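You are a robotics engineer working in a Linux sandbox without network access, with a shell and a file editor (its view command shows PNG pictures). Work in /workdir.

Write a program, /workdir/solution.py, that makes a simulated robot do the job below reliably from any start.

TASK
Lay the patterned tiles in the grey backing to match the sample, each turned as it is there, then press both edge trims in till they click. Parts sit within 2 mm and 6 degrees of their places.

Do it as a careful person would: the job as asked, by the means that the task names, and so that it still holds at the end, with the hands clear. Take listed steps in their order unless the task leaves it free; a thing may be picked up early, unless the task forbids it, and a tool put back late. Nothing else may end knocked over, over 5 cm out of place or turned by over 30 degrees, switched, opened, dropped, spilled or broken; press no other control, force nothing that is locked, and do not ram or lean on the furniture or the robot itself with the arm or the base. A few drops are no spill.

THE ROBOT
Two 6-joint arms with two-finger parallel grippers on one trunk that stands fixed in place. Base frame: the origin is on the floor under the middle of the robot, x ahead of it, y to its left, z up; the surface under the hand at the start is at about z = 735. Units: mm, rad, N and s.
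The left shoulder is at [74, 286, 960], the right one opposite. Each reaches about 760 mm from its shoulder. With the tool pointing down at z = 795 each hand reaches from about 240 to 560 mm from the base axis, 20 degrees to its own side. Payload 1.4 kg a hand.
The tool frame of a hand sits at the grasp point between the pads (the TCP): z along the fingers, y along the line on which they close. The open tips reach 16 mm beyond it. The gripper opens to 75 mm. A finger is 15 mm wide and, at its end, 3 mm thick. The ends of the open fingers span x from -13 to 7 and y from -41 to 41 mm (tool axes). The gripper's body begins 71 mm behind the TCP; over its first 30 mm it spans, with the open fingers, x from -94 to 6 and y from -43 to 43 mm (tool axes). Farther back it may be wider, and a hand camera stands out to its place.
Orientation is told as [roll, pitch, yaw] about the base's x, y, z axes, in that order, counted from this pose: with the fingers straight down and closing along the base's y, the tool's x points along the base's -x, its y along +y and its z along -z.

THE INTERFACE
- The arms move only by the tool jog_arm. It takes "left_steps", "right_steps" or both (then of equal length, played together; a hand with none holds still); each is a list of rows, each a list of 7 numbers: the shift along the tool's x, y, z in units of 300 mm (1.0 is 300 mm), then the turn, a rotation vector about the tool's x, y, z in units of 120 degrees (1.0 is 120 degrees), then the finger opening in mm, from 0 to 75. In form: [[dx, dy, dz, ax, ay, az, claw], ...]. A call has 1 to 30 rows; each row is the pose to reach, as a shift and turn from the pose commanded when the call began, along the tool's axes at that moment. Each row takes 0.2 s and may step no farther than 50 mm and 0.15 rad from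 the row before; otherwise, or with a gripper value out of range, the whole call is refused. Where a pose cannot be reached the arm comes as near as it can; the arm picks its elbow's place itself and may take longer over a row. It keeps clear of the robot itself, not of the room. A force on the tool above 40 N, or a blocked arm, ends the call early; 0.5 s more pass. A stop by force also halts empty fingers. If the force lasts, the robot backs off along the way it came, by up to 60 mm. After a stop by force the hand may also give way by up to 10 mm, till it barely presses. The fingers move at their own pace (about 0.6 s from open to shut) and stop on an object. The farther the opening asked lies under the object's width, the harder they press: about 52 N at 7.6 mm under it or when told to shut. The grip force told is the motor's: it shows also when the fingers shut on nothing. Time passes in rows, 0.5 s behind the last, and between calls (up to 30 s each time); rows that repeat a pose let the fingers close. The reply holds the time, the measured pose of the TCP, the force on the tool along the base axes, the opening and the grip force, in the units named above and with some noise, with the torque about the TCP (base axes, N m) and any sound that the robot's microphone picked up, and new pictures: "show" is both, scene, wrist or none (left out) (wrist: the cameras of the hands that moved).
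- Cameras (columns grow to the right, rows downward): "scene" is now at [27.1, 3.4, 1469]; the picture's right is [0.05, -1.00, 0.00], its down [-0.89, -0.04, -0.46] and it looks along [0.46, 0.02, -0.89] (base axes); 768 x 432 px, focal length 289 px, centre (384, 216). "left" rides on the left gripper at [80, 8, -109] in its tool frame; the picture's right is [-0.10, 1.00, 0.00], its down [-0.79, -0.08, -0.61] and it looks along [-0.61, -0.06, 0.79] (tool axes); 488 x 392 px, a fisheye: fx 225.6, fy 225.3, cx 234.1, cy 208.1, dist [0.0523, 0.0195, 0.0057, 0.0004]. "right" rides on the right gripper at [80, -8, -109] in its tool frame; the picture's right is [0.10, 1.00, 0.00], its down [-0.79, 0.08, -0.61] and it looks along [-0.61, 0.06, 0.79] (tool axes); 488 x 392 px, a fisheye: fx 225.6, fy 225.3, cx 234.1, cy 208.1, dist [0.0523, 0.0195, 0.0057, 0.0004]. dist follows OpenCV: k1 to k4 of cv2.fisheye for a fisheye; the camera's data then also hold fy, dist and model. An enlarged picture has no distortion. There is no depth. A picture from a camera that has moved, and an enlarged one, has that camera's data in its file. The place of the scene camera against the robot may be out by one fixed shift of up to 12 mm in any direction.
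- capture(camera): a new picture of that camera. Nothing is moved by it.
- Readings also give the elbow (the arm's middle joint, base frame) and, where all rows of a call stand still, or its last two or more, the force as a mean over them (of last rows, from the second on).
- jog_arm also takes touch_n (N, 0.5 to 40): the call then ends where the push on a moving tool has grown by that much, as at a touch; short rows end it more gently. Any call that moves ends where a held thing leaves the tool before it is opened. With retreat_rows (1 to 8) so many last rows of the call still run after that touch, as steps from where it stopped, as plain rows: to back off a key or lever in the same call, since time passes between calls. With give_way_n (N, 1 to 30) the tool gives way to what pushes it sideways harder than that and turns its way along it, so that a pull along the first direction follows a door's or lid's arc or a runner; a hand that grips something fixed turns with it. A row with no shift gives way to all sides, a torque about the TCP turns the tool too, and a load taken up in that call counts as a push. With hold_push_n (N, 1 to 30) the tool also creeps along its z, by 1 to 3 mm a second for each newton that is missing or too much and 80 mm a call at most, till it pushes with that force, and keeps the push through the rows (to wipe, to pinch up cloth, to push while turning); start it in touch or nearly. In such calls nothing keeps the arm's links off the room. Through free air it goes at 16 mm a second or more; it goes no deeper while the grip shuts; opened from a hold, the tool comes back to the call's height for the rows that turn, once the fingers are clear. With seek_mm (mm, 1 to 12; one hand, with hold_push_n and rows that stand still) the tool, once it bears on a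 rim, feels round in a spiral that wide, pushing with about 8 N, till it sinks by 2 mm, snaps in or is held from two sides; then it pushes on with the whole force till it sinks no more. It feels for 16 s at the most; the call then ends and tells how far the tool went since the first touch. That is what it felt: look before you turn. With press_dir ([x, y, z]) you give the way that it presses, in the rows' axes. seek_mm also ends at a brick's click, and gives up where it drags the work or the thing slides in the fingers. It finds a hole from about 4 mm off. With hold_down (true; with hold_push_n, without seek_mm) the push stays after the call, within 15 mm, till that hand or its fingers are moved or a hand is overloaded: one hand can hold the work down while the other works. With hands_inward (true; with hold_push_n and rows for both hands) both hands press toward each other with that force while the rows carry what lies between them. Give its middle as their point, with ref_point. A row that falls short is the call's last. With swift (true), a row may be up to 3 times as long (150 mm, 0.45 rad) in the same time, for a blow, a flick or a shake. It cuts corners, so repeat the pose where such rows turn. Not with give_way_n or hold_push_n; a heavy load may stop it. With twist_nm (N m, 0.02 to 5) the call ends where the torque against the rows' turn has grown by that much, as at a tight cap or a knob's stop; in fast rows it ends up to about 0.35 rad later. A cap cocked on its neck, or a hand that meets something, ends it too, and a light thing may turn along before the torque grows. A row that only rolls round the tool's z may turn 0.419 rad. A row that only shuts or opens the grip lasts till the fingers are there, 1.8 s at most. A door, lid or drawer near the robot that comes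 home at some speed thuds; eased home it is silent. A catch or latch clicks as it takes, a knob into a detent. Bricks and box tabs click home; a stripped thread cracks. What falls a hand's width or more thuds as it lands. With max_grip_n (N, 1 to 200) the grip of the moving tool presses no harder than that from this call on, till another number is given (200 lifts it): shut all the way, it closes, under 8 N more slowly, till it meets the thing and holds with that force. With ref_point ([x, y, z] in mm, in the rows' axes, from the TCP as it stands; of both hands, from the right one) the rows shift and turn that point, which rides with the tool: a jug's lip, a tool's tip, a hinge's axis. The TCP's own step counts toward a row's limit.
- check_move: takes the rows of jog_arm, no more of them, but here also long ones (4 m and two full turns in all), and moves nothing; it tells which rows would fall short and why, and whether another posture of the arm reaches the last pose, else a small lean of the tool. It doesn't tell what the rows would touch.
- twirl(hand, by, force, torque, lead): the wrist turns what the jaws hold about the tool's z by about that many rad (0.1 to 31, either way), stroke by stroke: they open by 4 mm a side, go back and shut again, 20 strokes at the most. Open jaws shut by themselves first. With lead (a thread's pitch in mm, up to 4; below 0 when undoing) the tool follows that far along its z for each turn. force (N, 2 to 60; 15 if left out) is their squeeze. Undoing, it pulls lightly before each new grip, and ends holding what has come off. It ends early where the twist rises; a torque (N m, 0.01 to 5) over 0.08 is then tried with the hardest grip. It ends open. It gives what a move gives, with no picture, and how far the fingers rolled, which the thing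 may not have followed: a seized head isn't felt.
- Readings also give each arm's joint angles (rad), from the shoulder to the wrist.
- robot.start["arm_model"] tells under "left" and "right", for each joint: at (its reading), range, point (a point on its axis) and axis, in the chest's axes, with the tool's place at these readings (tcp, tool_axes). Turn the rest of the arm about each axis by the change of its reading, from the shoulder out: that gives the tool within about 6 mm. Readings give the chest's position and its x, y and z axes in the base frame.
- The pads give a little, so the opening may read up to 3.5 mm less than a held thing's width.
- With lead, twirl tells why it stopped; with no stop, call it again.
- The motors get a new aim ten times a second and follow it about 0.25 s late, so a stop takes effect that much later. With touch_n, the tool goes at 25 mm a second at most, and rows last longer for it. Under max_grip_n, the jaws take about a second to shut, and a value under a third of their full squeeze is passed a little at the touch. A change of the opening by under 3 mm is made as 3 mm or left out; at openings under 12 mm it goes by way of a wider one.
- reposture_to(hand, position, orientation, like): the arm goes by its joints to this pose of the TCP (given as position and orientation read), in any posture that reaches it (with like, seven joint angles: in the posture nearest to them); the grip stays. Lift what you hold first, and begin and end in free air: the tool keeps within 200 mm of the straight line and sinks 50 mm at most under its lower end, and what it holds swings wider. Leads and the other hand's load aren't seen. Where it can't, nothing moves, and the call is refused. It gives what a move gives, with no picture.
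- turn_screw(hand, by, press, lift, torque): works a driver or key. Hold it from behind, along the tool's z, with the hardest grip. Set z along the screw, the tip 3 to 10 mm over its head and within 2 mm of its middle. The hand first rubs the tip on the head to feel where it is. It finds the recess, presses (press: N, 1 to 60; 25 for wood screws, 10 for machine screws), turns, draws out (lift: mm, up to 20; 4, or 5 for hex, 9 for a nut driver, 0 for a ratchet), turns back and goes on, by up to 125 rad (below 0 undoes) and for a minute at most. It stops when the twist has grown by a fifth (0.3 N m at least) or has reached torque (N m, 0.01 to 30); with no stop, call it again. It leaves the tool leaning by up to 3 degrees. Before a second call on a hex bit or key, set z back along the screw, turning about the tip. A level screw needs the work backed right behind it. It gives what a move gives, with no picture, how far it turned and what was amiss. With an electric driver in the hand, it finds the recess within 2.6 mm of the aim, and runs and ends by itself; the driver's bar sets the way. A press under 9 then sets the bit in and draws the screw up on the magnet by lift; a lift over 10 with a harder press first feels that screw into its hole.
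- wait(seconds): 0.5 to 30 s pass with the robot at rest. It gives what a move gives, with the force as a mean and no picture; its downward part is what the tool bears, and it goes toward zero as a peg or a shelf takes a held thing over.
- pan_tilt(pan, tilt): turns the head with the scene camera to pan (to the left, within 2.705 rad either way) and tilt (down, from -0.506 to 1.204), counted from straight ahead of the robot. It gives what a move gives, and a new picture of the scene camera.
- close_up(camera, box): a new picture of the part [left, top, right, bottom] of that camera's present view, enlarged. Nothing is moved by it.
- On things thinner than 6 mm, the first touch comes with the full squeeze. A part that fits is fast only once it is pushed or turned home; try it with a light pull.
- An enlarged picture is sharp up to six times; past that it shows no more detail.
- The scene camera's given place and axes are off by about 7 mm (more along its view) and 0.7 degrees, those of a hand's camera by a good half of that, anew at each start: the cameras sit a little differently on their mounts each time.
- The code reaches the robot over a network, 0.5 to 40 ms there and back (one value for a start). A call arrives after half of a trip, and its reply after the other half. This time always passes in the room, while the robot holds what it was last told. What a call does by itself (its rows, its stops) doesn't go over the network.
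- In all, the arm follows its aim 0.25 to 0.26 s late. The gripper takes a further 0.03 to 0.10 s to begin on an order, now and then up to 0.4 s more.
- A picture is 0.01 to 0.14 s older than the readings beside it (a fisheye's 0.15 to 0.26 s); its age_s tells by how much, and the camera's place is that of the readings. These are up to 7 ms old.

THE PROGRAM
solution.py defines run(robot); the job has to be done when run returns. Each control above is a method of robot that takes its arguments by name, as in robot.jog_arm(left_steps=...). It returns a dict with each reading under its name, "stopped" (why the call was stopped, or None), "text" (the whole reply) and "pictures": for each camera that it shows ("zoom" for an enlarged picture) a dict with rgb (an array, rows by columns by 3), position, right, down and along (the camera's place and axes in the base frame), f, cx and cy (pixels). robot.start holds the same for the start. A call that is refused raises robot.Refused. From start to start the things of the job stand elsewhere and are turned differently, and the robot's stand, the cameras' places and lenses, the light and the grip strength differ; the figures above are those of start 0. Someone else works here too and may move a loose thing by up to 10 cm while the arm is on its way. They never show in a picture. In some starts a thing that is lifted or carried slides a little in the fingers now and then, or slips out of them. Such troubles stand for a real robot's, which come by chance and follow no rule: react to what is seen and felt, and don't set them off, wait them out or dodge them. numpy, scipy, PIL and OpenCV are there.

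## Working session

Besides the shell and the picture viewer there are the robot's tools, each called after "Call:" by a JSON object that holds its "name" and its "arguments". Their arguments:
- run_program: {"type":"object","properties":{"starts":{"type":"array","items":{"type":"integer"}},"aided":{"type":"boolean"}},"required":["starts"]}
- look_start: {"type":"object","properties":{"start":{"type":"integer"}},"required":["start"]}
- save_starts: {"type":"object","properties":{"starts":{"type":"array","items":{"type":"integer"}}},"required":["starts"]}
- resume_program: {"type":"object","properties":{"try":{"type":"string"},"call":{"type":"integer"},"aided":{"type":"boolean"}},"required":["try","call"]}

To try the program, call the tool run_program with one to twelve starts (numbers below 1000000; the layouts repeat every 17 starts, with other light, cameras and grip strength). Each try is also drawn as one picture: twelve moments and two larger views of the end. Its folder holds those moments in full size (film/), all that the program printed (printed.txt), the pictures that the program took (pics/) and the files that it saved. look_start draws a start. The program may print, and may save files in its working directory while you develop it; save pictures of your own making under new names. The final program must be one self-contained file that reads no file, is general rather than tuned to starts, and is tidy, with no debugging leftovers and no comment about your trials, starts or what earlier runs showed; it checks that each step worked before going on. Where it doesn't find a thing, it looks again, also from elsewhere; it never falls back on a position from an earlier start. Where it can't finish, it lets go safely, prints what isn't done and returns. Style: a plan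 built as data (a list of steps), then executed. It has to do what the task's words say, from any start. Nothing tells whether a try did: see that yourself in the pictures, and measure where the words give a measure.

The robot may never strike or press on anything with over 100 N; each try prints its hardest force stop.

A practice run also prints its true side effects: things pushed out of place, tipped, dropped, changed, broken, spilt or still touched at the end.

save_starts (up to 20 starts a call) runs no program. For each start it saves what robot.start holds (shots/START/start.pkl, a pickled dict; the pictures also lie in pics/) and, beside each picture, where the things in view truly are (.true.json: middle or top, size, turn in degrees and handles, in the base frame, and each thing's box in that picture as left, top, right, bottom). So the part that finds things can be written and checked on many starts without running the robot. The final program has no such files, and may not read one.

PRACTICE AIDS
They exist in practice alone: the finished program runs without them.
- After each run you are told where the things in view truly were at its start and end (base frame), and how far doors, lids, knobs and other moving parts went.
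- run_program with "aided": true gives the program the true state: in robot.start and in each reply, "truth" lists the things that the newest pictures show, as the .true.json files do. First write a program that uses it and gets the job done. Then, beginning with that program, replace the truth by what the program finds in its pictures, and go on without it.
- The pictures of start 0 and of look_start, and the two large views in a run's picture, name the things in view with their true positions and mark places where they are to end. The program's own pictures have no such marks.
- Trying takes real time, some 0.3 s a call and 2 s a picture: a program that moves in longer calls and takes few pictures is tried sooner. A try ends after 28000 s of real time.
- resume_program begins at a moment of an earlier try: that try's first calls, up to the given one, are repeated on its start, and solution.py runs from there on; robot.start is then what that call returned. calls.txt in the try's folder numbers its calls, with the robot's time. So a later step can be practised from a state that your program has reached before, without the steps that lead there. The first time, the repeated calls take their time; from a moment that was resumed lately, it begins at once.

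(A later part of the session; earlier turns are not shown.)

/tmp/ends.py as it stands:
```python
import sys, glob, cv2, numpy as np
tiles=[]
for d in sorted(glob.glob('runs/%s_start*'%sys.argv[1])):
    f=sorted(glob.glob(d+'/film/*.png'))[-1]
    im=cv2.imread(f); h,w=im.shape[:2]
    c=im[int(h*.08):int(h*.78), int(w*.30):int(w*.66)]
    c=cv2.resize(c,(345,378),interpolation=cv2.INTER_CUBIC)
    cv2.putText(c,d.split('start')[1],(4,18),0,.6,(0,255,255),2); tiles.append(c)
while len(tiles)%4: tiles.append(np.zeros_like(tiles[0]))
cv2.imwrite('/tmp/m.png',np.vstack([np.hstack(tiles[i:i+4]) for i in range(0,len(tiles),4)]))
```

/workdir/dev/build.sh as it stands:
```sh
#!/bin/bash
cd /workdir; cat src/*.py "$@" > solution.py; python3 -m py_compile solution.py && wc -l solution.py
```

Call:
{"name": "run_program", "arguments": {"starts": [8500,8501,8502,8503,8505,8506,8507,8508,8509,8510,8512,8514], "aided": false}}

```text
start 8500: the program ran to its end; ended at 717 s after 539 calls; force stops 0; side effects: none; picture: runs/037_start8500/film.png
truly, at the start (base frame, mm): yellow patterned tile middle [435.0, -200.0, 759.0], turned 87.0 degrees; blue patterned tile middle [345.0, 250.0, 759.0], turned -93.0 degrees; green patterned tile middle [390.0, 340.0, 759.0], turned 177.0 degrees; blue patterned tile middle [390.0, -290.0, 759.0], turned -177.0 degrees; yellow patterned tile middle [435.0, 250.0, 759.0], turned -90.0 degrees; blue patterned tile middle [345.0, -200.0, 759.0], turned 3.0 degrees; yellow patterned tile middle [480.0, -290.0, 759.0], turned -93.0 degrees; green patterned tile middle [525.0, -200.0, 759.0], turned -180.0 degrees; yellow patterned tile middle [525.0, 250.0, 759.0], turned 93.0 degrees; blue patterned tile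 middle [480.0, 340.0, 759.0], turned 90.0 degrees; aluminium edge trim middle [270.0, 0.0, 757.0], turned -74.0 degrees; aluminium edge trim middle [591.0, -30.0, 757.0], turned -92.0 degrees; grey tile backing middle [415.0, 25.0, 758.0], turned -90.0 degrees; tiling kit board middle [515.0, 25.0, 745.0], turned -90.0 degrees; finished border sample middle [710.0, 25.0, 830.0], turned -90.0 degrees
truly, at the end (base frame, mm): yellow patterned tile middle [443.0, -83.0, 769.0], turned -90.0 degrees; blue patterned tile middle [388.0, 133.0, 769.0], turned 90.0 degrees; green patterned tile middle [442.0, 25.0, 769.0], turned -90.0 degrees; blue patterned tile middle [442.0, -28.0, 769.0], turned 0.0 degrees; yellow patterned tile middle [389.0, 79.0, 769.0], turned -180.0 degrees; blue patterned tile middle [388.0, -83.0, 769.0], turned 180.0 degrees; yellow patterned tile middle [389.0, -29.0, 769.0], turned 90.0 degrees; green patterned tile middle [388.0, 25.0, 769.0], turned 90.0 degrees; yellow patterned tile middle [442.0, 133.0, 769.0], turned 0.0 degrees; blue patterned tile middle [442.0, 79.0, 769.0], turned -90.0 degrees; aluminium edge trim middle [351.0, 25.0, 769.0], turned -90.0 degrees; aluminium edge trim middle [479.0, 25.0, 769.0], turned -90.0 degrees; orange work t-shirt middle [410.0, -604.0, 776.0], its own corners (two of the hem, then the upper outer ends) [[274.0, -560.0, 737.0], [410.0, -586.0, 736.0], [324.0, -681.0, 738.0], [340.0, -525.0, 736.0]], the middle of its top edge [549.0, -613.0, 744.0], 13% lying open
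lay the tile in row 1, column 1: the right arm stopped in row 4 (right hand): the held thing left the tool; the commanded pose is now the measured one
lay the tile in row 2, column 1: the right arm stopped in row 3 (right hand): the held thing left the tool; the commanded pose is now the measured one
The tiles are laid and both trims have clicked home.

start 8501: the program ran to its end; ended at 676 s after 555 calls; force stops 0; side effects: none; picture: runs/037_start8501/film.png
truly, at the start (base frame, mm): yellow patterned tile middle [385.0, -150.0, 759.0], turned 87.0 degrees; blue patterned tile middle [295.0, 300.0, 759.0], turned -93.0 degrees; green patterned tile middle [340.0, 390.0, 759.0], turned 177.0 degrees; blue patterned tile middle [340.0, -240.0, 759.0], turned -177.0 degrees; yellow patterned tile middle [385.0, 300.0, 759.0], turned -90.0 degrees; blue patterned tile middle [295.0, -150.0, 759.0], turned 3.0 degrees; yellow patterned tile middle [430.0, -240.0, 759.0], turned -93.0 degrees; green patterned tile middle [475.0, -150.0, 759.0], turned 180.0 degrees; yellow patterned tile middle [475.0, 300.0, 759.0], turned 93.0 degrees; blue patterned tile middle [430.0, 390.0, 759.0], turned 90.0 degrees; aluminium edge trim middle [223.0, -37.0, 757.0], turned -94.0 degrees; aluminium edge trim middle [554.0, -101.0, 757.0], turned 79.0 degrees; orange work t-shirt middle [360.0, -554.0, 776.0], its own corners (two of the hem, then the upper outer ends) [[224.0, -510.0, 737.0], [360.0, -536.0, 736.0], [274.0, -631.0, 738.0], [290.0, -475.0, 736.0]], the middle of its top edge [499.0, -563.0, 744.0], 13% lying open; grey tile backing middle [365.0, 75.0, 758.0], turned -90.0 degrees; tiling kit board middle [465.0, 75.0, 745.0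], turned -90.0 degrees; finished border sample middle [660.0, 75.0, 830.0], turned -90.0 degrees
truly, at the end (base frame, mm): yellow patterned tile middle [339.0, 21.0, 769.0], turned 90.0 degrees; blue patterned tile middle [392.0, 129.0, 769.0], turned -90.0 degrees; green patterned tile middle [392.0, 75.0, 769.0], turned -90.0 degrees; blue patterned tile middle [392.0, 21.0, 769.0], turned 0.0 degrees; yellow patterned tile middle [338.0, 129.0, 769.0], turned 180.0 degrees; blue patterned tile middle [338.0, -33.0, 769.0], turned -180.0 degrees; yellow patterned tile middle [393.0, -33.0, 769.0], turned -90.0 degrees; green patterned tile middle [338.0, 75.0, 769.0], turned 90.0 degrees; yellow patterned tile middle [392.0, 183.0, 769.0], turned 0.0 degrees; blue patterned tile middle [338.0, 183.0, 769.0], turned 90.0 degrees; aluminium edge trim middle [301.0, 75.0, 769.0], turned -90.0 degrees; aluminium edge trim middle [429.0, 75.0, 769.0], turned 90.0 degrees; orange work t-shirt middle [360.0, -554.0, 776.0], its own corners (two of the hem, then the upper outer ends) [[224.0, -510.0, 737.0], [360.0, -536.0, 736.0], [274.0, -631.0, 738.0], [290.0, -475.0, 736.0]], the middle of its top edge [499.0, -563.0, 744.0], 13% lying open
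The tiles are laid and both trims have clicked home.

start 8502: the program ran to its end; ended at 621 s after 524 calls; force stops 0; side effects: none; picture: runs/037_start8502/film.png
truly, at the start (base frame, mm): yellow patterned tile middle [435.0, -100.0, 759.0], turned 87.0 degrees; blue patterned tile middle [345.0, 350.0, 759.0], turned -93.0 degrees; green patterned tile middle [390.0, 440.0, 759.0], turned 177.0 degrees; blue patterned tile middle [390.0, -190.0, 759.0], turned -177.0 degrees; yellow patterned tile middle [435.0, 350.0, 759.0], turned -90.0 degrees; blue patterned tile middle [345.0, -100.0, 759.0], turned 3.0 degrees; yellow patterned tile middle [480.0, -190.0, 759.0], turned -93.0 degrees; green patterned tile middle [525.0, -100.0, 759.0], turned -180.0 degrees; yellow patterned tile middle [525.0, 350.0, 759.0], turned 93.0 degrees; blue patterned tile middle [480.0, 440.0, 759.0], turned 90.0 degrees; aluminium edge trim middle [252.0, -24.0, 757.0], turned -91.0 degrees; aluminium edge trim middle [548.0, 76.0, 757.0], turned -94.0 degrees; grey tile backing middle [415.0, 125.0, 758.0], turned -90.0 degrees; tiling kit board middle [515.0, 125.0, 745.0], turned -90.0 degrees; orange work t-shirt middle [410.0, -504.0, 776.0], its own corners (two of the hem, then the upper outer ends) [[274.0, -460.0, 737.0], [410.0, -486.0, 736.0], [324.0, -581.0, 738.0], [340.0, -425.0, 736.0]], the middle of its top edge [549.0, -513.0, 744.0], 13% lying open; finished border sample middle [710.0, 125.0, 830.0], turned -90.0 degrees
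truly, at the end (base frame, mm): yellow patterned tile middle [388.0, 70.0, 769.0], turned 90.0 degrees; blue patterned tile middle [443.0, 179.0, 769.0], turned -90.0 degrees; green patterned tile middle [442.0, 125.0, 769.0], turned -90.0 degrees; blue patterned tile middle [388.0, 17.0, 769.0], turned -180.0 degrees; yellow patterned tile middle [442.0, 233.0, 769.0], turned 0.0 degrees; blue patterned tile middle [388.0, 233.0, 769.0], turned 90.0 degrees; yellow patterned tile middle [442.0, 17.0, 769.0], turned -90.0 degrees; green patterned tile middle [388.0, 125.0, 769.0], turned 90.0 degrees; yellow patterned tile middle [389.0, 179.0, 769.0], turned -180.0 degrees; blue patterned tile middle [442.0, 70.0, 769.0], turned 0.0 degrees; aluminium edge trim middle [351.0, 125.0, 769.0], turned -90.0 degrees; aluminium edge trim middle [479.0, 125.0, 769.0], turned -90.0 degrees; orange work t-shirt middle [410.0, -504.0, 776.0], its own corners (two of the hem, then the upper outer ends) [[274.0, -460.0, 737.0], [410.0, -486.0, 736.0], [324.0, -581.0, 738.0], [340.0, -425.0, 736.0]], the middle of its top edge [549.0, -513.0, 744.0], 13% lying open; grey tile backing middle [415.0, 125.0, 758.0], turned -90.0 degrees
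The tiles are laid and both trims have clicked home.

start 8503: the program ran to its end; ended at 683 s after 532 calls; force stops 0; side effects: none; picture: runs/037_start8503/film.png
truly, at the start (base frame, mm): yellow patterned tile middle [485.0, -100.0, 759.0], turned 87.0 degrees; blue patterned tile middle [395.0, 350.0, 759.0], turned -93.0 degrees; green patterned tile middle [440.0, 440.0, 759.0], turned 177.0 degrees; blue patterned tile middle [440.0, -190.0, 759.0], turned -177.0 degrees; yellow patterned tile middle [485.0, 350.0, 759.0], turned -90.0 degrees; blue patterned tile middle [395.0, -100.0, 759.0], turned 3.0 degrees; yellow patterned tile middle [530.0, -190.0, 759.0], turned -93.0 degrees; green patterned tile middle [575.0, -100.0, 759.0], turned -180.0 degrees; yellow patterned tile middle [575.0, 350.0, 759.0], turned 93.0 degrees; blue patterned tile middle [530.0, 440.0, 759.0], turned 90.0 degrees; aluminium edge trim middle [595.0, 125.0, 757.0], turned -90.0 degrees; aluminium edge trim middle [659.0, 100.0, 757.0], turned -89.0 degrees; grey tile backing middle [465.0, 125.0, 758.0], turned -90.0 degrees; tiling kit board middle [565.0, 125.0, 745.0], turned -90.0 degrees
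truly, at the end (base frame, mm): yellow patterned tile middle [438.0, 71.0, 769.0], turned 90.0 degrees; blue patterned tile middle [492.0, 179.0, 769.0], turned -90.0 degrees; green patterned tile middle [438.0, 124.0, 769.0], turned 90.0 degrees; blue patterned tile middle [439.0, 17.0, 769.0], turned -180.0 degrees; yellow patterned tile middle [492.0, 233.0, 769.0], turned 0.0 degrees; blue patterned tile middle [492.0, 71.0, 769.0], turned 0.0 degrees; yellow patterned tile middle [492.0, 17.0, 769.0], turned -90.0 degrees; green patterned tile middle [492.0, 125.0, 769.0], turned -90.0 degrees; yellow patterned tile middle [439.0, 179.0, 769.0], turned -180.0 degrees; blue patterned tile middle [438.0, 233.0, 769.0], turned 90.0 degrees; aluminium edge trim middle [401.0, 125.0, 769.0], turned -90.0 degrees; aluminium edge trim middle [529.0, 125.0, 769.0], turned -90.0 degrees; orange work t-shirt middle [460.0, -504.0, 776.0], its own corners (two of the hem, then the upper outer ends) [[324.0, -460.0, 737.0], [460.0, -486.0, 736.0], [374.0, -581.0, 738.0], [390.0, -425.0, 736.0]], the middle of its top edge [599.0, -513.0, 744.0], 13% lying open; grey tile backing middle [465.0, 125.0, 758.0], turned -90.0 degrees
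The tiles are laid and both trims have clicked home.

start 8505: the program ran to its end; ended at 631 s after 471 calls; force stops 0; side effects: none; picture: runs/037_start8505/film.png
truly, at the start (base frame, mm): yellow patterned tile middle [485.0, -200.0, 759.0], turned 87.0 degrees; blue patterned tile middle [395.0, 250.0, 759.0], turned -93.0 degrees; green patterned tile middle [440.0, 340.0, 759.0], turned 177.0 degrees; blue patterned tile middle [440.0, -290.0, 759.0], turned -177.0 degrees; yellow patterned tile middle [485.0, 250.0, 759.0], turned -90.0 degrees; blue patterned tile middle [395.0, -200.0, 759.0], turned 3.0 degrees; yellow patterned tile middle [530.0, -290.0, 759.0], turned -93.0 degrees; green patterned tile middle [575.0, -200.0, 759.0], turned -180.0 degrees; yellow patterned tile middle [575.0, 250.0, 759.0], turned 93.0 degrees; blue patterned tile middle [530.0, 340.0, 759.0], turned 90.0 degrees; aluminium edge trim middle [595.0, 25.0, 757.0], turned -90.0 degrees; aluminium edge trim middle [640.0, 25.0, 757.0], turned -90.0 degrees; grey tile backing middle [465.0, 25.0, 758.0], turned -90.0 degrees; tiling kit board middle [565.0, 25.0, 745.0], turned -90.0 degrees
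truly, at the end (base frame, mm): yellow patterned tile middle [437.0, -29.0, 769.0], turned 90.0 degrees; blue patterned tile middle [438.0, 133.0, 769.0], turned 90.0 degrees; green patterned tile middle [438.0, 25.0, 769.0], turned 90.0 degrees; blue patterned tile middle [492.0, -29.0, 769.0], turned 0.0 degrees; yellow patterned tile middle [438.0, 79.0, 769.0], turned 180.0 degrees; blue patterned tile middle [437.0, -83.0, 769.0], turned -180.0 degrees; yellow patterned tile middle [492.0, -83.0, 769.0], turned -90.0 degrees; green patterned tile middle [492.0, 25.0, 769.0], turned -90.0 degrees; yellow patterned tile middle [492.0, 133.0, 769.0], turned 0.0 degrees; blue patterned tile middle [492.0, 79.0, 769.0], turned -90.0 degrees; aluminium edge trim middle [401.0, 25.0, 769.0], turned -90.0 degrees; aluminium edge trim middle [529.0, 25.0, 769.0], turned -90.0 degrees; orange work t-shirt middle [460.0, -604.0, 776.0], its own corners (two of the hem, then the upper outer ends) [[324.0, -560.0, 737.0], [460.0, -586.0, 736.0], [374.0, -681.0, 738.0], [390.0, -525.0, 736.0]], the middle of its top edge [599.0, -613.0, 744.0], 13% lying open
The tiles are laid and both trims have clicked home.

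start 8506: the program ran to its end; ended at 688 s after 562 calls; force stops 0; side effects: none; picture: runs/037_start8506/film.png
truly, at the start (base frame, mm): yellow patterned tile middle [485.0, -100.0, 759.0], turned 87.0 degrees; blue patterned tile middle [395.0, 350.0, 759.0], turned -93.0 degrees; green patterned tile middle [440.0, 440.0, 759.0], turned 177.0 degrees; blue patterned tile middle [440.0, -190.0, 759.0], turned -177.0 degrees; yellow patterned tile middle [485.0, 350.0, 759.0], turned -90.0 degrees; blue patterned tile middle [395.0, -100.0, 759.0], turned 3.0 degrees; yellow patterned tile middle [530.0, -190.0, 759.0], turned -93.0 degrees; green patterned tile middle [575.0, -100.0, 759.0], turned -180.0 degrees; yellow patterned tile middle [575.0, 350.0, 759.0], turned 93.0 degrees; blue patterned tile middle [530.0, 440.0, 759.0], turned 90.0 degrees; aluminium edge trim middle [595.0, 125.0, 757.0], turned -90.0 degrees; aluminium edge trim middle [640.0, 125.0, 757.0], turned -90.0 degrees; grey tile backing middle [465.0, 125.0, 758.0], turned -90.0 degrees; tiling kit board middle [565.0, 125.0, 745.0], turned -90.0 degrees; orange work t-shirt middle [460.0, -504.0, 776.0], its own corners (two of the hem, then the upper outer ends) [[324.0, -460.0, 737.0], [460.0, -486.0, 736.0], [374.0, -581.0, 738.0], [390.0, -425.0, 736.0]], the middle of its top edge [599.0, -513.0, 744.0], 13% lying open
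truly, at the end (base frame, mm): yellow patterned tile middle [439.0, 71.0, 769.0], turned 90.0 degrees; blue patterned tile middle [492.0, 179.0, 769.0], turned -90.0 degrees; green patterned tile middle [492.0, 125.0, 769.0], turned -90.0 degrees; blue patterned tile middle [438.0, 17.0, 769.0], turned -180.0 degrees; yellow patterned tile middle [492.0, 233.0, 769.0], turned 0.0 degrees; blue patterned tile middle [492.0, 71.0, 769.0], turned 0.0 degrees; yellow patterned tile middle [493.0, 17.0, 769.0], turned -90.0 degrees; green patterned tile middle [438.0, 125.0, 769.0], turned 90.0 degrees; yellow patterned tile middle [439.0, 179.0, 769.0], turned 180.0 degrees; blue patterned tile middle [439.0, 233.0, 769.0], turned 90.0 degrees; aluminium edge trim middle [401.0, 125.0, 769.0], turned -90.0 degrees; aluminium edge trim middle [529.0, 125.0, 769.0], turned -90.0 degrees; orange work t-shirt middle [460.0, -504.0, 776.0], its own corners (two of the hem, then the upper outer ends) [[324.0, -460.0, 737.0], [460.0, -486.0, 736.0], [374.0, -581.0, 738.0], [390.0, -425.0, 736.0]], the middle of its top edge [599.0, -513.0, 744.0], 13% lying open; grey tile backing middle [465.0, 125.0, 758.0], turned -90.0 degrees
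lay the tile in row 1, column 3: the right arm stopped in row 3 (right hand): the held thing left the tool; the commanded pose is now the measured one
lay the tile in row 1, column 3: the fingers do not get round the green tile
lay the tile in row 1, column 3: the right arm does not reach that far
The tiles are laid and both trims have clicked home.

start 8507: the program ran to its end; ended at 646 s after 476 calls; force stops 0; side effects: none; picture: runs/037_start8507/film.png
truly, at the start (base frame, mm): yellow patterned tile middle [435.0, -250.0, 759.0], turned 87.0 degrees; blue patterned tile middle [345.0, 200.0, 759.0], turned -93.0 degrees; green patterned tile middle [390.0, 290.0, 759.0], turned 177.0 degrees; blue patterned tile middle [390.0, -340.0, 759.0], turned -177.0 degrees; yellow patterned tile middle [435.0, 200.0, 759.0], turned -90.0 degrees; blue patterned tile middle [345.0, -250.0, 759.0], turned 3.0 degrees; yellow patterned tile middle [480.0, -340.0, 759.0], turned -93.0 degrees; green patterned tile middle [525.0, -250.0, 759.0], turned -180.0 degrees; yellow patterned tile middle [525.0, 200.0, 759.0], turned 93.0 degrees; blue patterned tile middle [480.0, 290.0, 759.0], turned 90.0 degrees; aluminium edge trim middle [545.0, -25.0, 757.0], turned -90.0 degrees; aluminium edge trim middle [590.0, -25.0, 757.0], turned -90.0 degrees; grey tile backing middle [415.0, -25.0, 758.0], turned -90.0 degrees; tiling kit board middle [515.0, -25.0, 745.0], turned -90.0 degrees
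truly, at the end (base frame, mm): yellow patterned tile middle [442.0, -133.0, 769.0], turned -90.0 degrees; blue patterned tile middle [442.0, 29.0, 769.0], turned -90.0 degrees; green patterned tile middle [388.0, -25.0, 769.0], turned 90.0 degrees; blue patterned tile middle [442.0, -79.0, 769.0], turned 0.0 degrees; yellow patterned tile middle [388.0, 29.0, 769.0], turned -180.0 degrees; blue patterned tile middle [388.0, -133.0, 769.0], turned 180.0 degrees; yellow patterned tile middle [388.0, -79.0, 769.0], turned 90.0 degrees; green patterned tile middle [442.0, -25.0, 769.0], turned -90.0 degrees; yellow patterned tile middle [442.0, 83.0, 769.0], turned 0.0 degrees; blue patterned tile middle [389.0, 83.0, 769.0], turned 90.0 degrees; aluminium edge trim middle [351.0, -25.0, 769.0], turned -90.0 degrees; aluminium edge trim middle [479.0, -25.0, 769.0], turned -90.0 degrees; orange work t-shirt middle [410.0, -654.0, 776.0], its own corners (two of the hem, then the upper outer ends) [[274.0, -610.0, 737.0], [410.0, -636.0, 736.0], [324.0, -731.0, 738.0], [340.0, -575.0, 736.0]], the middle of its top edge [549.0, -663.0, 744.0], 13% lying open
The tiles are laid and both trims have clicked home.

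start 8508: the program ran to its end; ended at 668 s after 547 calls; force stops 0; side effects: none; picture: runs/037_start8508/film.png
truly, at the start (base frame, mm): yellow patterned tile middle [385.0, -200.0, 759.0], turned 87.0 degrees; blue patterned tile middle [295.0, 250.0, 759.0], turned -93.0 degrees; green patterned tile middle [340.0, 340.0, 759.0], turned 177.0 degrees; blue patterned tile middle [340.0, -290.0, 759.0], turned -177.0 degrees; yellow patterned tile middle [385.0, 250.0, 759.0], turned -90.0 degrees; blue patterned tile middle [295.0, -200.0, 759.0], turned 3.0 degrees; yellow patterned tile middle [430.0, -290.0, 759.0], turned -93.0 degrees; green patterned tile middle [475.0, -200.0, 759.0], turned -180.0 degrees; yellow patterned tile middle [475.0, 250.0, 759.0], turned 93.0 degrees; blue patterned tile middle [430.0, 340.0, 759.0], turned 90.0 degrees; aluminium edge trim middle [495.0, 25.0, 757.0], turned -90.0 degrees; aluminium edge trim middle [540.0, 25.0, 757.0], turned -90.0 degrees; grey tile backing middle [365.0, 25.0, 758.0], turned -90.0 degrees; tiling kit board middle [465.0, 25.0, 745.0], turned -90.0 degrees; finished border sample middle [660.0, 25.0, 830.0], turned -90.0 degrees
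truly, at the end (base frame, mm): yellow patterned tile middle [338.0, -30.0, 769.0], turned 90.0 degrees; blue patterned tile middle [392.0, 78.0, 769.0], turned -90.0 degrees; green patterned tile middle [392.0, 25.0, 769.0], turned -90.0 degrees; blue patterned tile middle [392.0, -29.0, 769.0], turned 0.0 degrees; yellow patterned tile middle [392.0, 133.0, 769.0], turned 0.0 degrees; blue patterned tile middle [338.0, -83.0, 769.0], turned -180.0 degrees; yellow patterned tile middle [392.0, -83.0, 769.0], turned -90.0 degrees; green patterned tile middle [338.0, 25.0, 769.0], turned 90.0 degrees; yellow patterned tile middle [339.0, 79.0, 769.0], turned -180.0 degrees; blue patterned tile middle [338.0, 133.0, 769.0], turned 90.0 degrees; aluminium edge trim middle [301.0, 25.0, 769.0], turned -90.0 degrees; aluminium edge trim middle [429.0, 25.0, 769.0], turned -90.0 degrees; orange work t-shirt middle [360.0, -604.0, 776.0], its own corners (two of the hem, then the upper outer ends) [[224.0, -560.0, 737.0], [360.0, -586.0, 736.0], [274.0, -681.0, 738.0], [290.0, -525.0, 736.0]], the middle of its top edge [499.0, -613.0, 744.0], 13% lying open
The tiles are laid and both trims have clicked home.

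start 8509: the program ran to its end; ended at 691 s after 545 calls; force stops 0; side effects: none; picture: runs/037_start8509/film.png
truly, at the start (base frame, mm): yellow patterned tile middle [385.0, -100.0, 759.0], turned 87.0 degrees; blue patterned tile middle [295.0, 350.0, 759.0], turned -93.0 degrees; green patterned tile middle [340.0, 440.0, 759.0], turned 177.0 degrees; blue patterned tile middle [340.0, -190.0, 759.0], turned -177.0 degrees; yellow patterned tile middle [385.0, 350.0, 759.0], turned -90.0 degrees; blue patterned tile middle [295.0, -100.0, 759.0], turned 3.0 degrees; yellow patterned tile middle [430.0, -190.0, 759.0], turned -93.0 degrees; green patterned tile middle [475.0, -100.0, 759.0], turned -180.0 degrees; yellow patterned tile middle [475.0, 350.0, 759.0], turned 93.0 degrees; blue patterned tile middle [430.0, 440.0, 759.0], turned 90.0 degrees; aluminium edge trim middle [495.0, 125.0, 757.0], turned -90.0 degrees; aluminium edge trim middle [540.0, 125.0, 757.0], turned -90.0 degrees; grey tile backing middle [365.0, 125.0, 758.0], turned -90.0 degrees; tiling kit board middle [465.0, 125.0, 745.0], turned -90.0 degrees; finished border sample middle [660.0, 125.0, 830.0], turned -90.0 degrees; orange work t-shirt middle [360.0, -504.0, 776.0], its own corners (two of the hem, then the upper outer ends) [[224.0, -460.0, 737.0], [360.0, -486.0, 736.0], [274.0, -581.0, 738.0], [290.0, -425.0, 736.0]], the middle of its top edge [499.0, -513.0, 744.0], 13% lying open
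truly, at the end (base frame, mm): yellow patterned tile middle [337.0, 71.0, 769.0], turned 90.0 degrees; blue patterned tile middle [338.0, 233.0, 769.0], turned 90.0 degrees; green patterned tile middle [392.0, 125.0, 769.0], turned -90.0 degrees; blue patterned tile middle [338.0, 18.0, 769.0], turned 180.0 degrees; yellow patterned tile middle [392.0, 233.0, 769.0], turned 0.0 degrees; blue patterned tile middle [392.0, 179.0, 769.0], turned -90.0 degrees; yellow patterned tile middle [392.0, 17.0, 769.0], turned -90.0 degrees; green patterned tile middle [338.0, 125.0, 769.0], turned 90.0 degrees; yellow patterned tile middle [339.0, 179.0, 769.0], turned 180.0 degrees; blue patterned tile middle [392.0, 71.0, 769.0], turned 0.0 degrees; aluminium edge trim middle [301.0, 125.0, 769.0], turned -90.0 degrees; aluminium edge trim middle [429.0, 125.0, 769.0], turned -90.0 degrees; orange work t-shirt middle [360.0, -504.0, 776.0], its own corners (two of the hem, then the upper outer ends) [[224.0, -460.0, 737.0], [360.0, -486.0, 736.0], [274.0, -581.0, 738.0], [290.0, -425.0, 736.0]], the middle of its top edge [499.0, -513.0, 744.0], 13% lying open; grey tile backing middle [365.0, 125.0, 758.0], turned -90.0 degrees
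The tiles are laid and both trims have clicked home.

start 8510: the program ran to its end; ended at 574 s after 442 calls; force stops 0; side effects: none; picture: runs/037_start8510/film.png
truly, at the start (base frame, mm): yellow patterned tile middle [335.0, -100.0, 759.0], turned 87.0 degrees; blue patterned tile middle [245.0, 350.0, 759.0], turned -93.0 degrees; green patterned tile middle [290.0, 440.0, 759.0], turned 177.0 degrees; blue patterned tile middle [290.0, -190.0, 759.0], turned -177.0 degrees; yellow patterned tile middle [335.0, 350.0, 759.0], turned -90.0 degrees; blue patterned tile middle [245.0, -100.0, 759.0], turned 3.0 degrees; yellow patterned tile middle [380.0, -190.0, 759.0], turned -93.0 degrees; green patterned tile middle [425.0, -100.0, 759.0], turned -180.0 degrees; yellow patterned tile middle [425.0, 350.0, 759.0], turned 93.0 degrees; blue patterned tile middle [380.0, 440.0, 759.0], turned 90.0 degrees; aluminium edge trim middle [445.0, 125.0, 757.0], turned -90.0 degrees; aluminium edge trim middle [490.0, 125.0, 757.0], turned -90.0 degrees; grey tile backing middle [315.0, 125.0, 758.0], turned -90.0 degrees; tiling kit board middle [415.0, 125.0, 745.0], turned -90.0 degrees; finished border sample middle [610.0, 125.0, 830.0], turned -90.0 degrees
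truly, at the end (base frame, mm): yellow patterned tile middle [288.0, 71.0, 769.0], turned 90.0 degrees; blue patterned tile middle [289.0, 233.0, 769.0], turned 90.0 degrees; green patterned tile middle [342.0, 125.0, 769.0], turned -90.0 degrees; blue patterned tile middle [288.0, 17.0, 769.0], turned -180.0 degrees; yellow patterned tile middle [289.0, 180.0, 769.0], turned 180.0 degrees; blue patterned tile middle [342.0, 179.0, 769.0], turned -90.0 degrees; yellow patterned tile middle [342.0, 17.0, 769.0], turned -90.0 degrees; green patterned tile middle [288.0, 125.0, 769.0], turned 90.0 degrees; yellow patterned tile middle [342.0, 233.0, 769.0], turned 0.0 degrees; blue patterned tile middle [342.0, 71.0, 769.0], turned 0.0 degrees; aluminium edge trim middle [251.0, 125.0, 769.0], turned -90.0 degrees; aluminium edge trim middle [379.0, 125.0, 769.0], turned -90.0 degrees; orange work t-shirt middle [310.0, -504.0, 776.0], its own corners (two of the hem, then the upper outer ends) [[174.0, -460.0, 737.0], [310.0, -486.0, 736.0], [224.0, -581.0, 738.0], [240.0, -425.0, 736.0]], the middle of its top edge [449.0, -513.0, 744.0], 13% lying open; grey tile backing middle [315.0, 125.0, 758.0], turned -90.0 degrees; tiling kit board middle [415.0, 125.0, 745.0], turned -90.0 degrees
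The tiles are laid and both trims have clicked home.

start 8512: the program ran to its end; ended at 600 s after 449 calls; force stops 0; side effects: none; picture: runs/037_start8512/film.png
truly, at the start (base frame, mm): yellow patterned tile middle [385.0, -100.0, 759.0], turned 87.0 degrees; blue patterned tile middle [295.0, 350.0, 759.0], turned -93.0 degrees; green patterned tile middle [340.0, 440.0, 759.0], turned 177.0 degrees; blue patterned tile middle [340.0, -190.0, 759.0], turned -177.0 degrees; yellow patterned tile middle [385.0, 350.0, 759.0], turned -90.0 degrees; blue patterned tile middle [295.0, -100.0, 759.0], turned 3.0 degrees; yellow patterned tile middle [430.0, -190.0, 759.0], turned -93.0 degrees; green patterned tile middle [475.0, -100.0, 759.0], turned -180.0 degrees; yellow patterned tile middle [475.0, 350.0, 759.0], turned 93.0 degrees; blue patterned tile middle [430.0, 440.0, 759.0], turned 90.0 degrees; aluminium edge trim middle [495.0, 125.0, 757.0], turned -90.0 degrees; aluminium edge trim middle [540.0, 125.0, 757.0], turned -90.0 degrees; grey tile backing middle [365.0, 125.0, 758.0], turned -90.0 degrees; tiling kit board middle [465.0, 125.0, 745.0], turned -90.0 degrees; finished border sample middle [660.0, 125.0, 830.0], turned -90.0 degrees; orange work t-shirt middle [360.0, -504.0, 776.0], its own corners (two of the hem, then the upper outer ends) [[224.0, -460.0, 737.0], [360.0, -486.0, 736.0], [274.0, -581.0, 738.0], [290.0, -425.0, 736.0]], the middle of its top edge [499.0, -513.0, 744.0], 13% lying open
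truly, at the end (base frame, mm): yellow patterned tile middle [338.0, 71.0, 769.0], turned 90.0 degrees; blue patterned tile middle [392.0, 70.0, 769.0], turned 0.0 degrees; green patterned tile middle [393.0, 125.0, 769.0], turned -90.0 degrees; blue patterned tile middle [338.0, 16.0, 769.0], turned -180.0 degrees; yellow patterned tile middle [339.0, 179.0, 769.0], turned 180.0 degrees; blue patterned tile middle [392.0, 178.0, 769.0], turned -91.0 degrees; yellow patterned tile middle [392.0, 16.0, 769.0], turned -90.0 degrees; green patterned tile middle [338.0, 124.0, 769.0], turned 90.0 degrees; yellow patterned tile middle [393.0, 232.0, 769.0], turned 0.0 degrees; blue patterned tile middle [338.0, 233.0, 769.0], turned 90.0 degrees; aluminium edge trim middle [301.0, 125.0, 769.0], turned -90.0 degrees; aluminium edge trim middle [429.0, 125.0, 769.0], turned -90.0 degrees; orange work t-shirt middle [360.0, -504.0, 776.0], its own corners (two of the hem, then the upper outer ends) [[224.0, -460.0, 737.0], [360.0, -486.0, 736.0], [274.0, -581.0, 738.0], [290.0, -425.0, 736.0]], the middle of its top edge [499.0, -513.0, 744.0], 13% lying open; grey tile backing middle [365.0, 125.0, 758.0], turned -90.0 degrees; tiling kit board middle [465.0, 125.0, 745.0], turned -90.0 degrees
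The tiles are laid and both trims have clicked home.

start 8514: the program ran to its end; ended at 550 s after 424 calls; force stops 0; side effects: none; picture: runs/037_start8514/film.png
truly, at the start (base frame, mm): yellow patterned tile middle [335.0, -100.0, 759.0], turned 87.0 degrees; blue patterned tile middle [245.0, 350.0, 759.0], turned -93.0 degrees; green patterned tile middle [290.0, 440.0, 759.0], turned 177.0 degrees; blue patterned tile middle [290.0, -190.0, 759.0], turned -177.0 degrees; yellow patterned tile middle [335.0, 350.0, 759.0], turned -90.0 degrees; blue patterned tile middle [245.0, -100.0, 759.0], turned 3.0 degrees; yellow patterned tile middle [380.0, -190.0, 759.0], turned -93.0 degrees; green patterned tile middle [425.0, -100.0, 759.0], turned -180.0 degrees; yellow patterned tile middle [425.0, 350.0, 759.0], turned 93.0 degrees; blue patterned tile middle [380.0, 440.0, 759.0], turned 90.0 degrees; aluminium edge trim middle [445.0, 125.0, 757.0], turned -90.0 degrees; aluminium edge trim middle [490.0, 125.0, 757.0], turned -90.0 degrees; grey tile backing middle [315.0, 125.0, 758.0], turned -90.0 degrees; tiling kit board middle [415.0, 125.0, 745.0], turned -90.0 degrees; finished border sample middle [610.0, 125.0, 830.0], turned -90.0 degrees
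truly, at the end (base frame, mm): yellow patterned tile middle [288.0, 71.0, 769.0], turned 90.0 degrees; blue patterned tile middle [342.0, 179.0, 769.0], turned -90.0 degrees; green patterned tile middle [342.0, 125.0, 769.0], turned -90.0 degrees; blue patterned tile middle [288.0, 17.0, 769.0], turned -180.0 degrees; yellow patterned tile middle [289.0, 180.0, 769.0], turned 180.0 degrees; blue patterned tile middle [288.0, 233.0, 769.0], turned 90.0 degrees; yellow patterned tile middle [342.0, 17.0, 769.0], turned -90.0 degrees; green patterned tile middle [289.0, 125.0, 769.0], turned 90.0 degrees; yellow patterned tile middle [342.0, 233.0, 769.0], turned 0.0 degrees; blue patterned tile middle [342.0, 71.0, 769.0], turned 0.0 degrees; aluminium edge trim middle [251.0, 125.0, 769.0], turned -90.0 degrees; aluminium edge trim middle [379.0, 125.0, 769.0], turned -90.0 degrees; orange work t-shirt middle [310.0, -504.0, 776.0], its own corners (two of the hem, then the upper outer ends) [[174.0, -460.0, 737.0], [310.0, -486.0, 736.0], [224.0, -581.0, 738.0], [240.0, -425.0, 736.0]], the middle of its top edge [449.0, -513.0, 744.0], 13% lying open; grey tile backing middle [315.0, 125.0, 758.0], turned -90.0 degrees; tiling kit board middle [415.0, 125.0, 745.0], turned -90.0 degrees
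The tiles are laid and both trims have clicked home.
```

```bash
cd /workdir; python3 /tmp/ends.py 037; cat dev/fault3.py; cat dev/fault2.py
```

```text
_rng = None; _dropped = set()
def _seed(j):
    global _rng
    if _rng is None: _rng = np.random.default_rng(int(abs(j.arms['left'].robot.start['left_position'][0]) * 1000 + abs(j.arms['right'].robot.start['right_position'][1]) * 10) + SALT)
    return _rng
SALT = 0
def _drop(j, slot):
    l = j.load; r = _seed(j); key = len(j.scene.slotted)
    if key not in _dropped:
        _dropped.add(key)
        end = raised(j.scene.kit @ beside(slot, l.frame), 16); share = r.uniform(0, 1)
        goal = between(l.frame, end, share); goal[2, 3] = max(goal[2, 3], 42)
        for roll in r.choice([-1, 1]) * np.array([ROLL, -ROLL, 0]):
            tool = goal @ pose(rotation=turn(Y * roll * DEG)) @ inv(l.in_hand)
            if l.arm.room(tool) > 0.03: break
        j.travel(l.arm, tool, pace=9); log('FAULT trim', _u(l.frame)); l.arm.grip(18); l.arm.grip(0)
        raise Trouble('forced drop')
ROLL = 12
_wrap(Job, 'level_trim', None, _drop)
def print(*a):
    log('!!', *a)
    if 'forced' not in str(a[0]): builtins.print('%d' % _S.n, str(a[0])[:110] if 'Traceback' not in str(a[0]) else a[0])

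_rng = None; _dropped = set()
def _seed(j):
    global _rng
    if _rng is None: _rng = np.random.default_rng(int(abs(j.arms['left'].robot.start['left_position'][0]) * 1000 + abs(j.arms['right'].robot.start['right_position'][1]) * 10))
    return _rng
def _tile(j, cell):
    l = j.load; r = _seed(j)
    if cell not in _dropped and r.random() < 0.7:
        _dropped.add(cell)
        end = raised(j.scene.kit @ j.scene.seat(cell), 22) @ inv(l.in_hand); rise = raised(l.arm.tool, max(0.0, CLEAR + TIP - l.arm.tool[2, 3])); over = raised(end, max(0.0, CLEAR + TIP - end[2, 3]))
        share = r.uniform(0, 1); a, b = l.arm.solve(rise), l.arm.solve(over)
        goal = pose(rise[:3, 3] + share * (over[:3, 3] - rise[:3, 3]), l.arm.posed(a + share * (b - a))[:3, :3])
        j.travel(l.arm, l.arm.within_reach(goal)); log('FAULT tile', l.part.kind, _u(l.arm.tool @ l.in_hand)); l.arm.grip(58)
        raise Trouble('forced drop')
_wrap(Job, 'put_tile', None, _tile)
def _drop(j, slot):
    l = j.load
    if ('t', slot) not in _dropped:
        _dropped.add(('t', slot)); log('FAULT trim', _u(l.arm.tool @ l.in_hand)); l.arm.grip(16)
        raise Trouble('forced drop')
_wrap(Job, 'level_trim', None, _drop)
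def print(*a):
    log('!!', *a)
    if 'forced' not in str(a[0]): builtins.print('%d' % _S.n, str(a[0])[:110] if 'Traceback' not in str(a[0]) else a[0])
```

View /tmp/m.png

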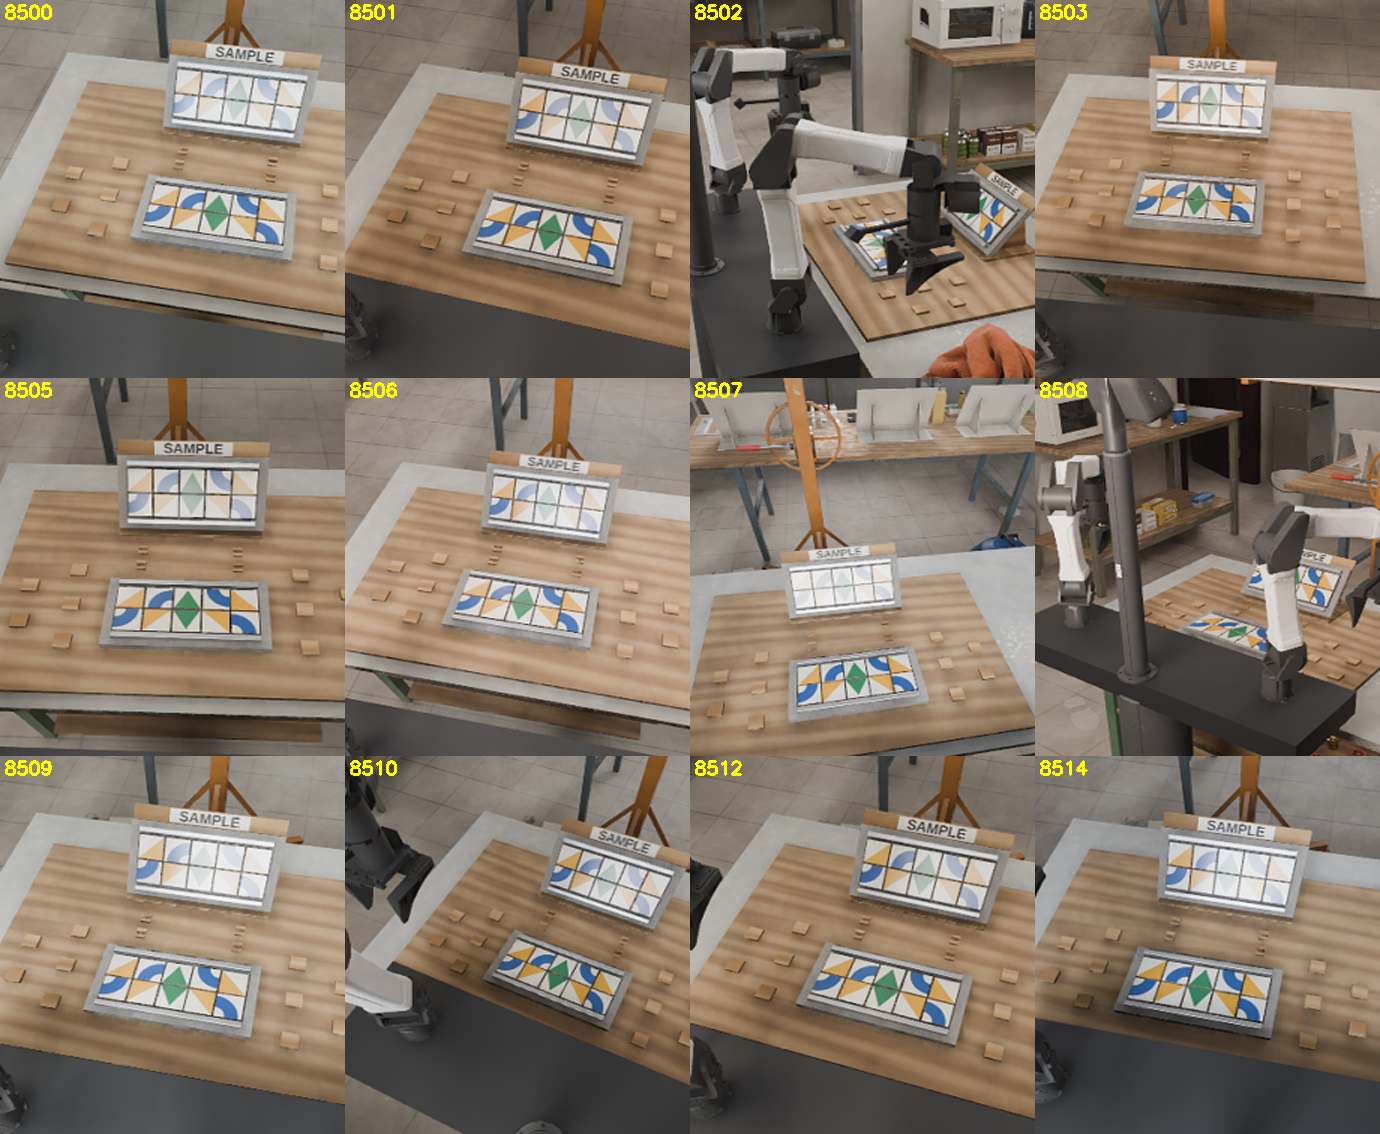

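```bash
cd /workdir; sed -i 's/^SALT = 0/SALT = 7/' dev/fault3.py; dev/build.sh dev/trace.py dev/fault3.py
```

```text
2288 solution.py
```

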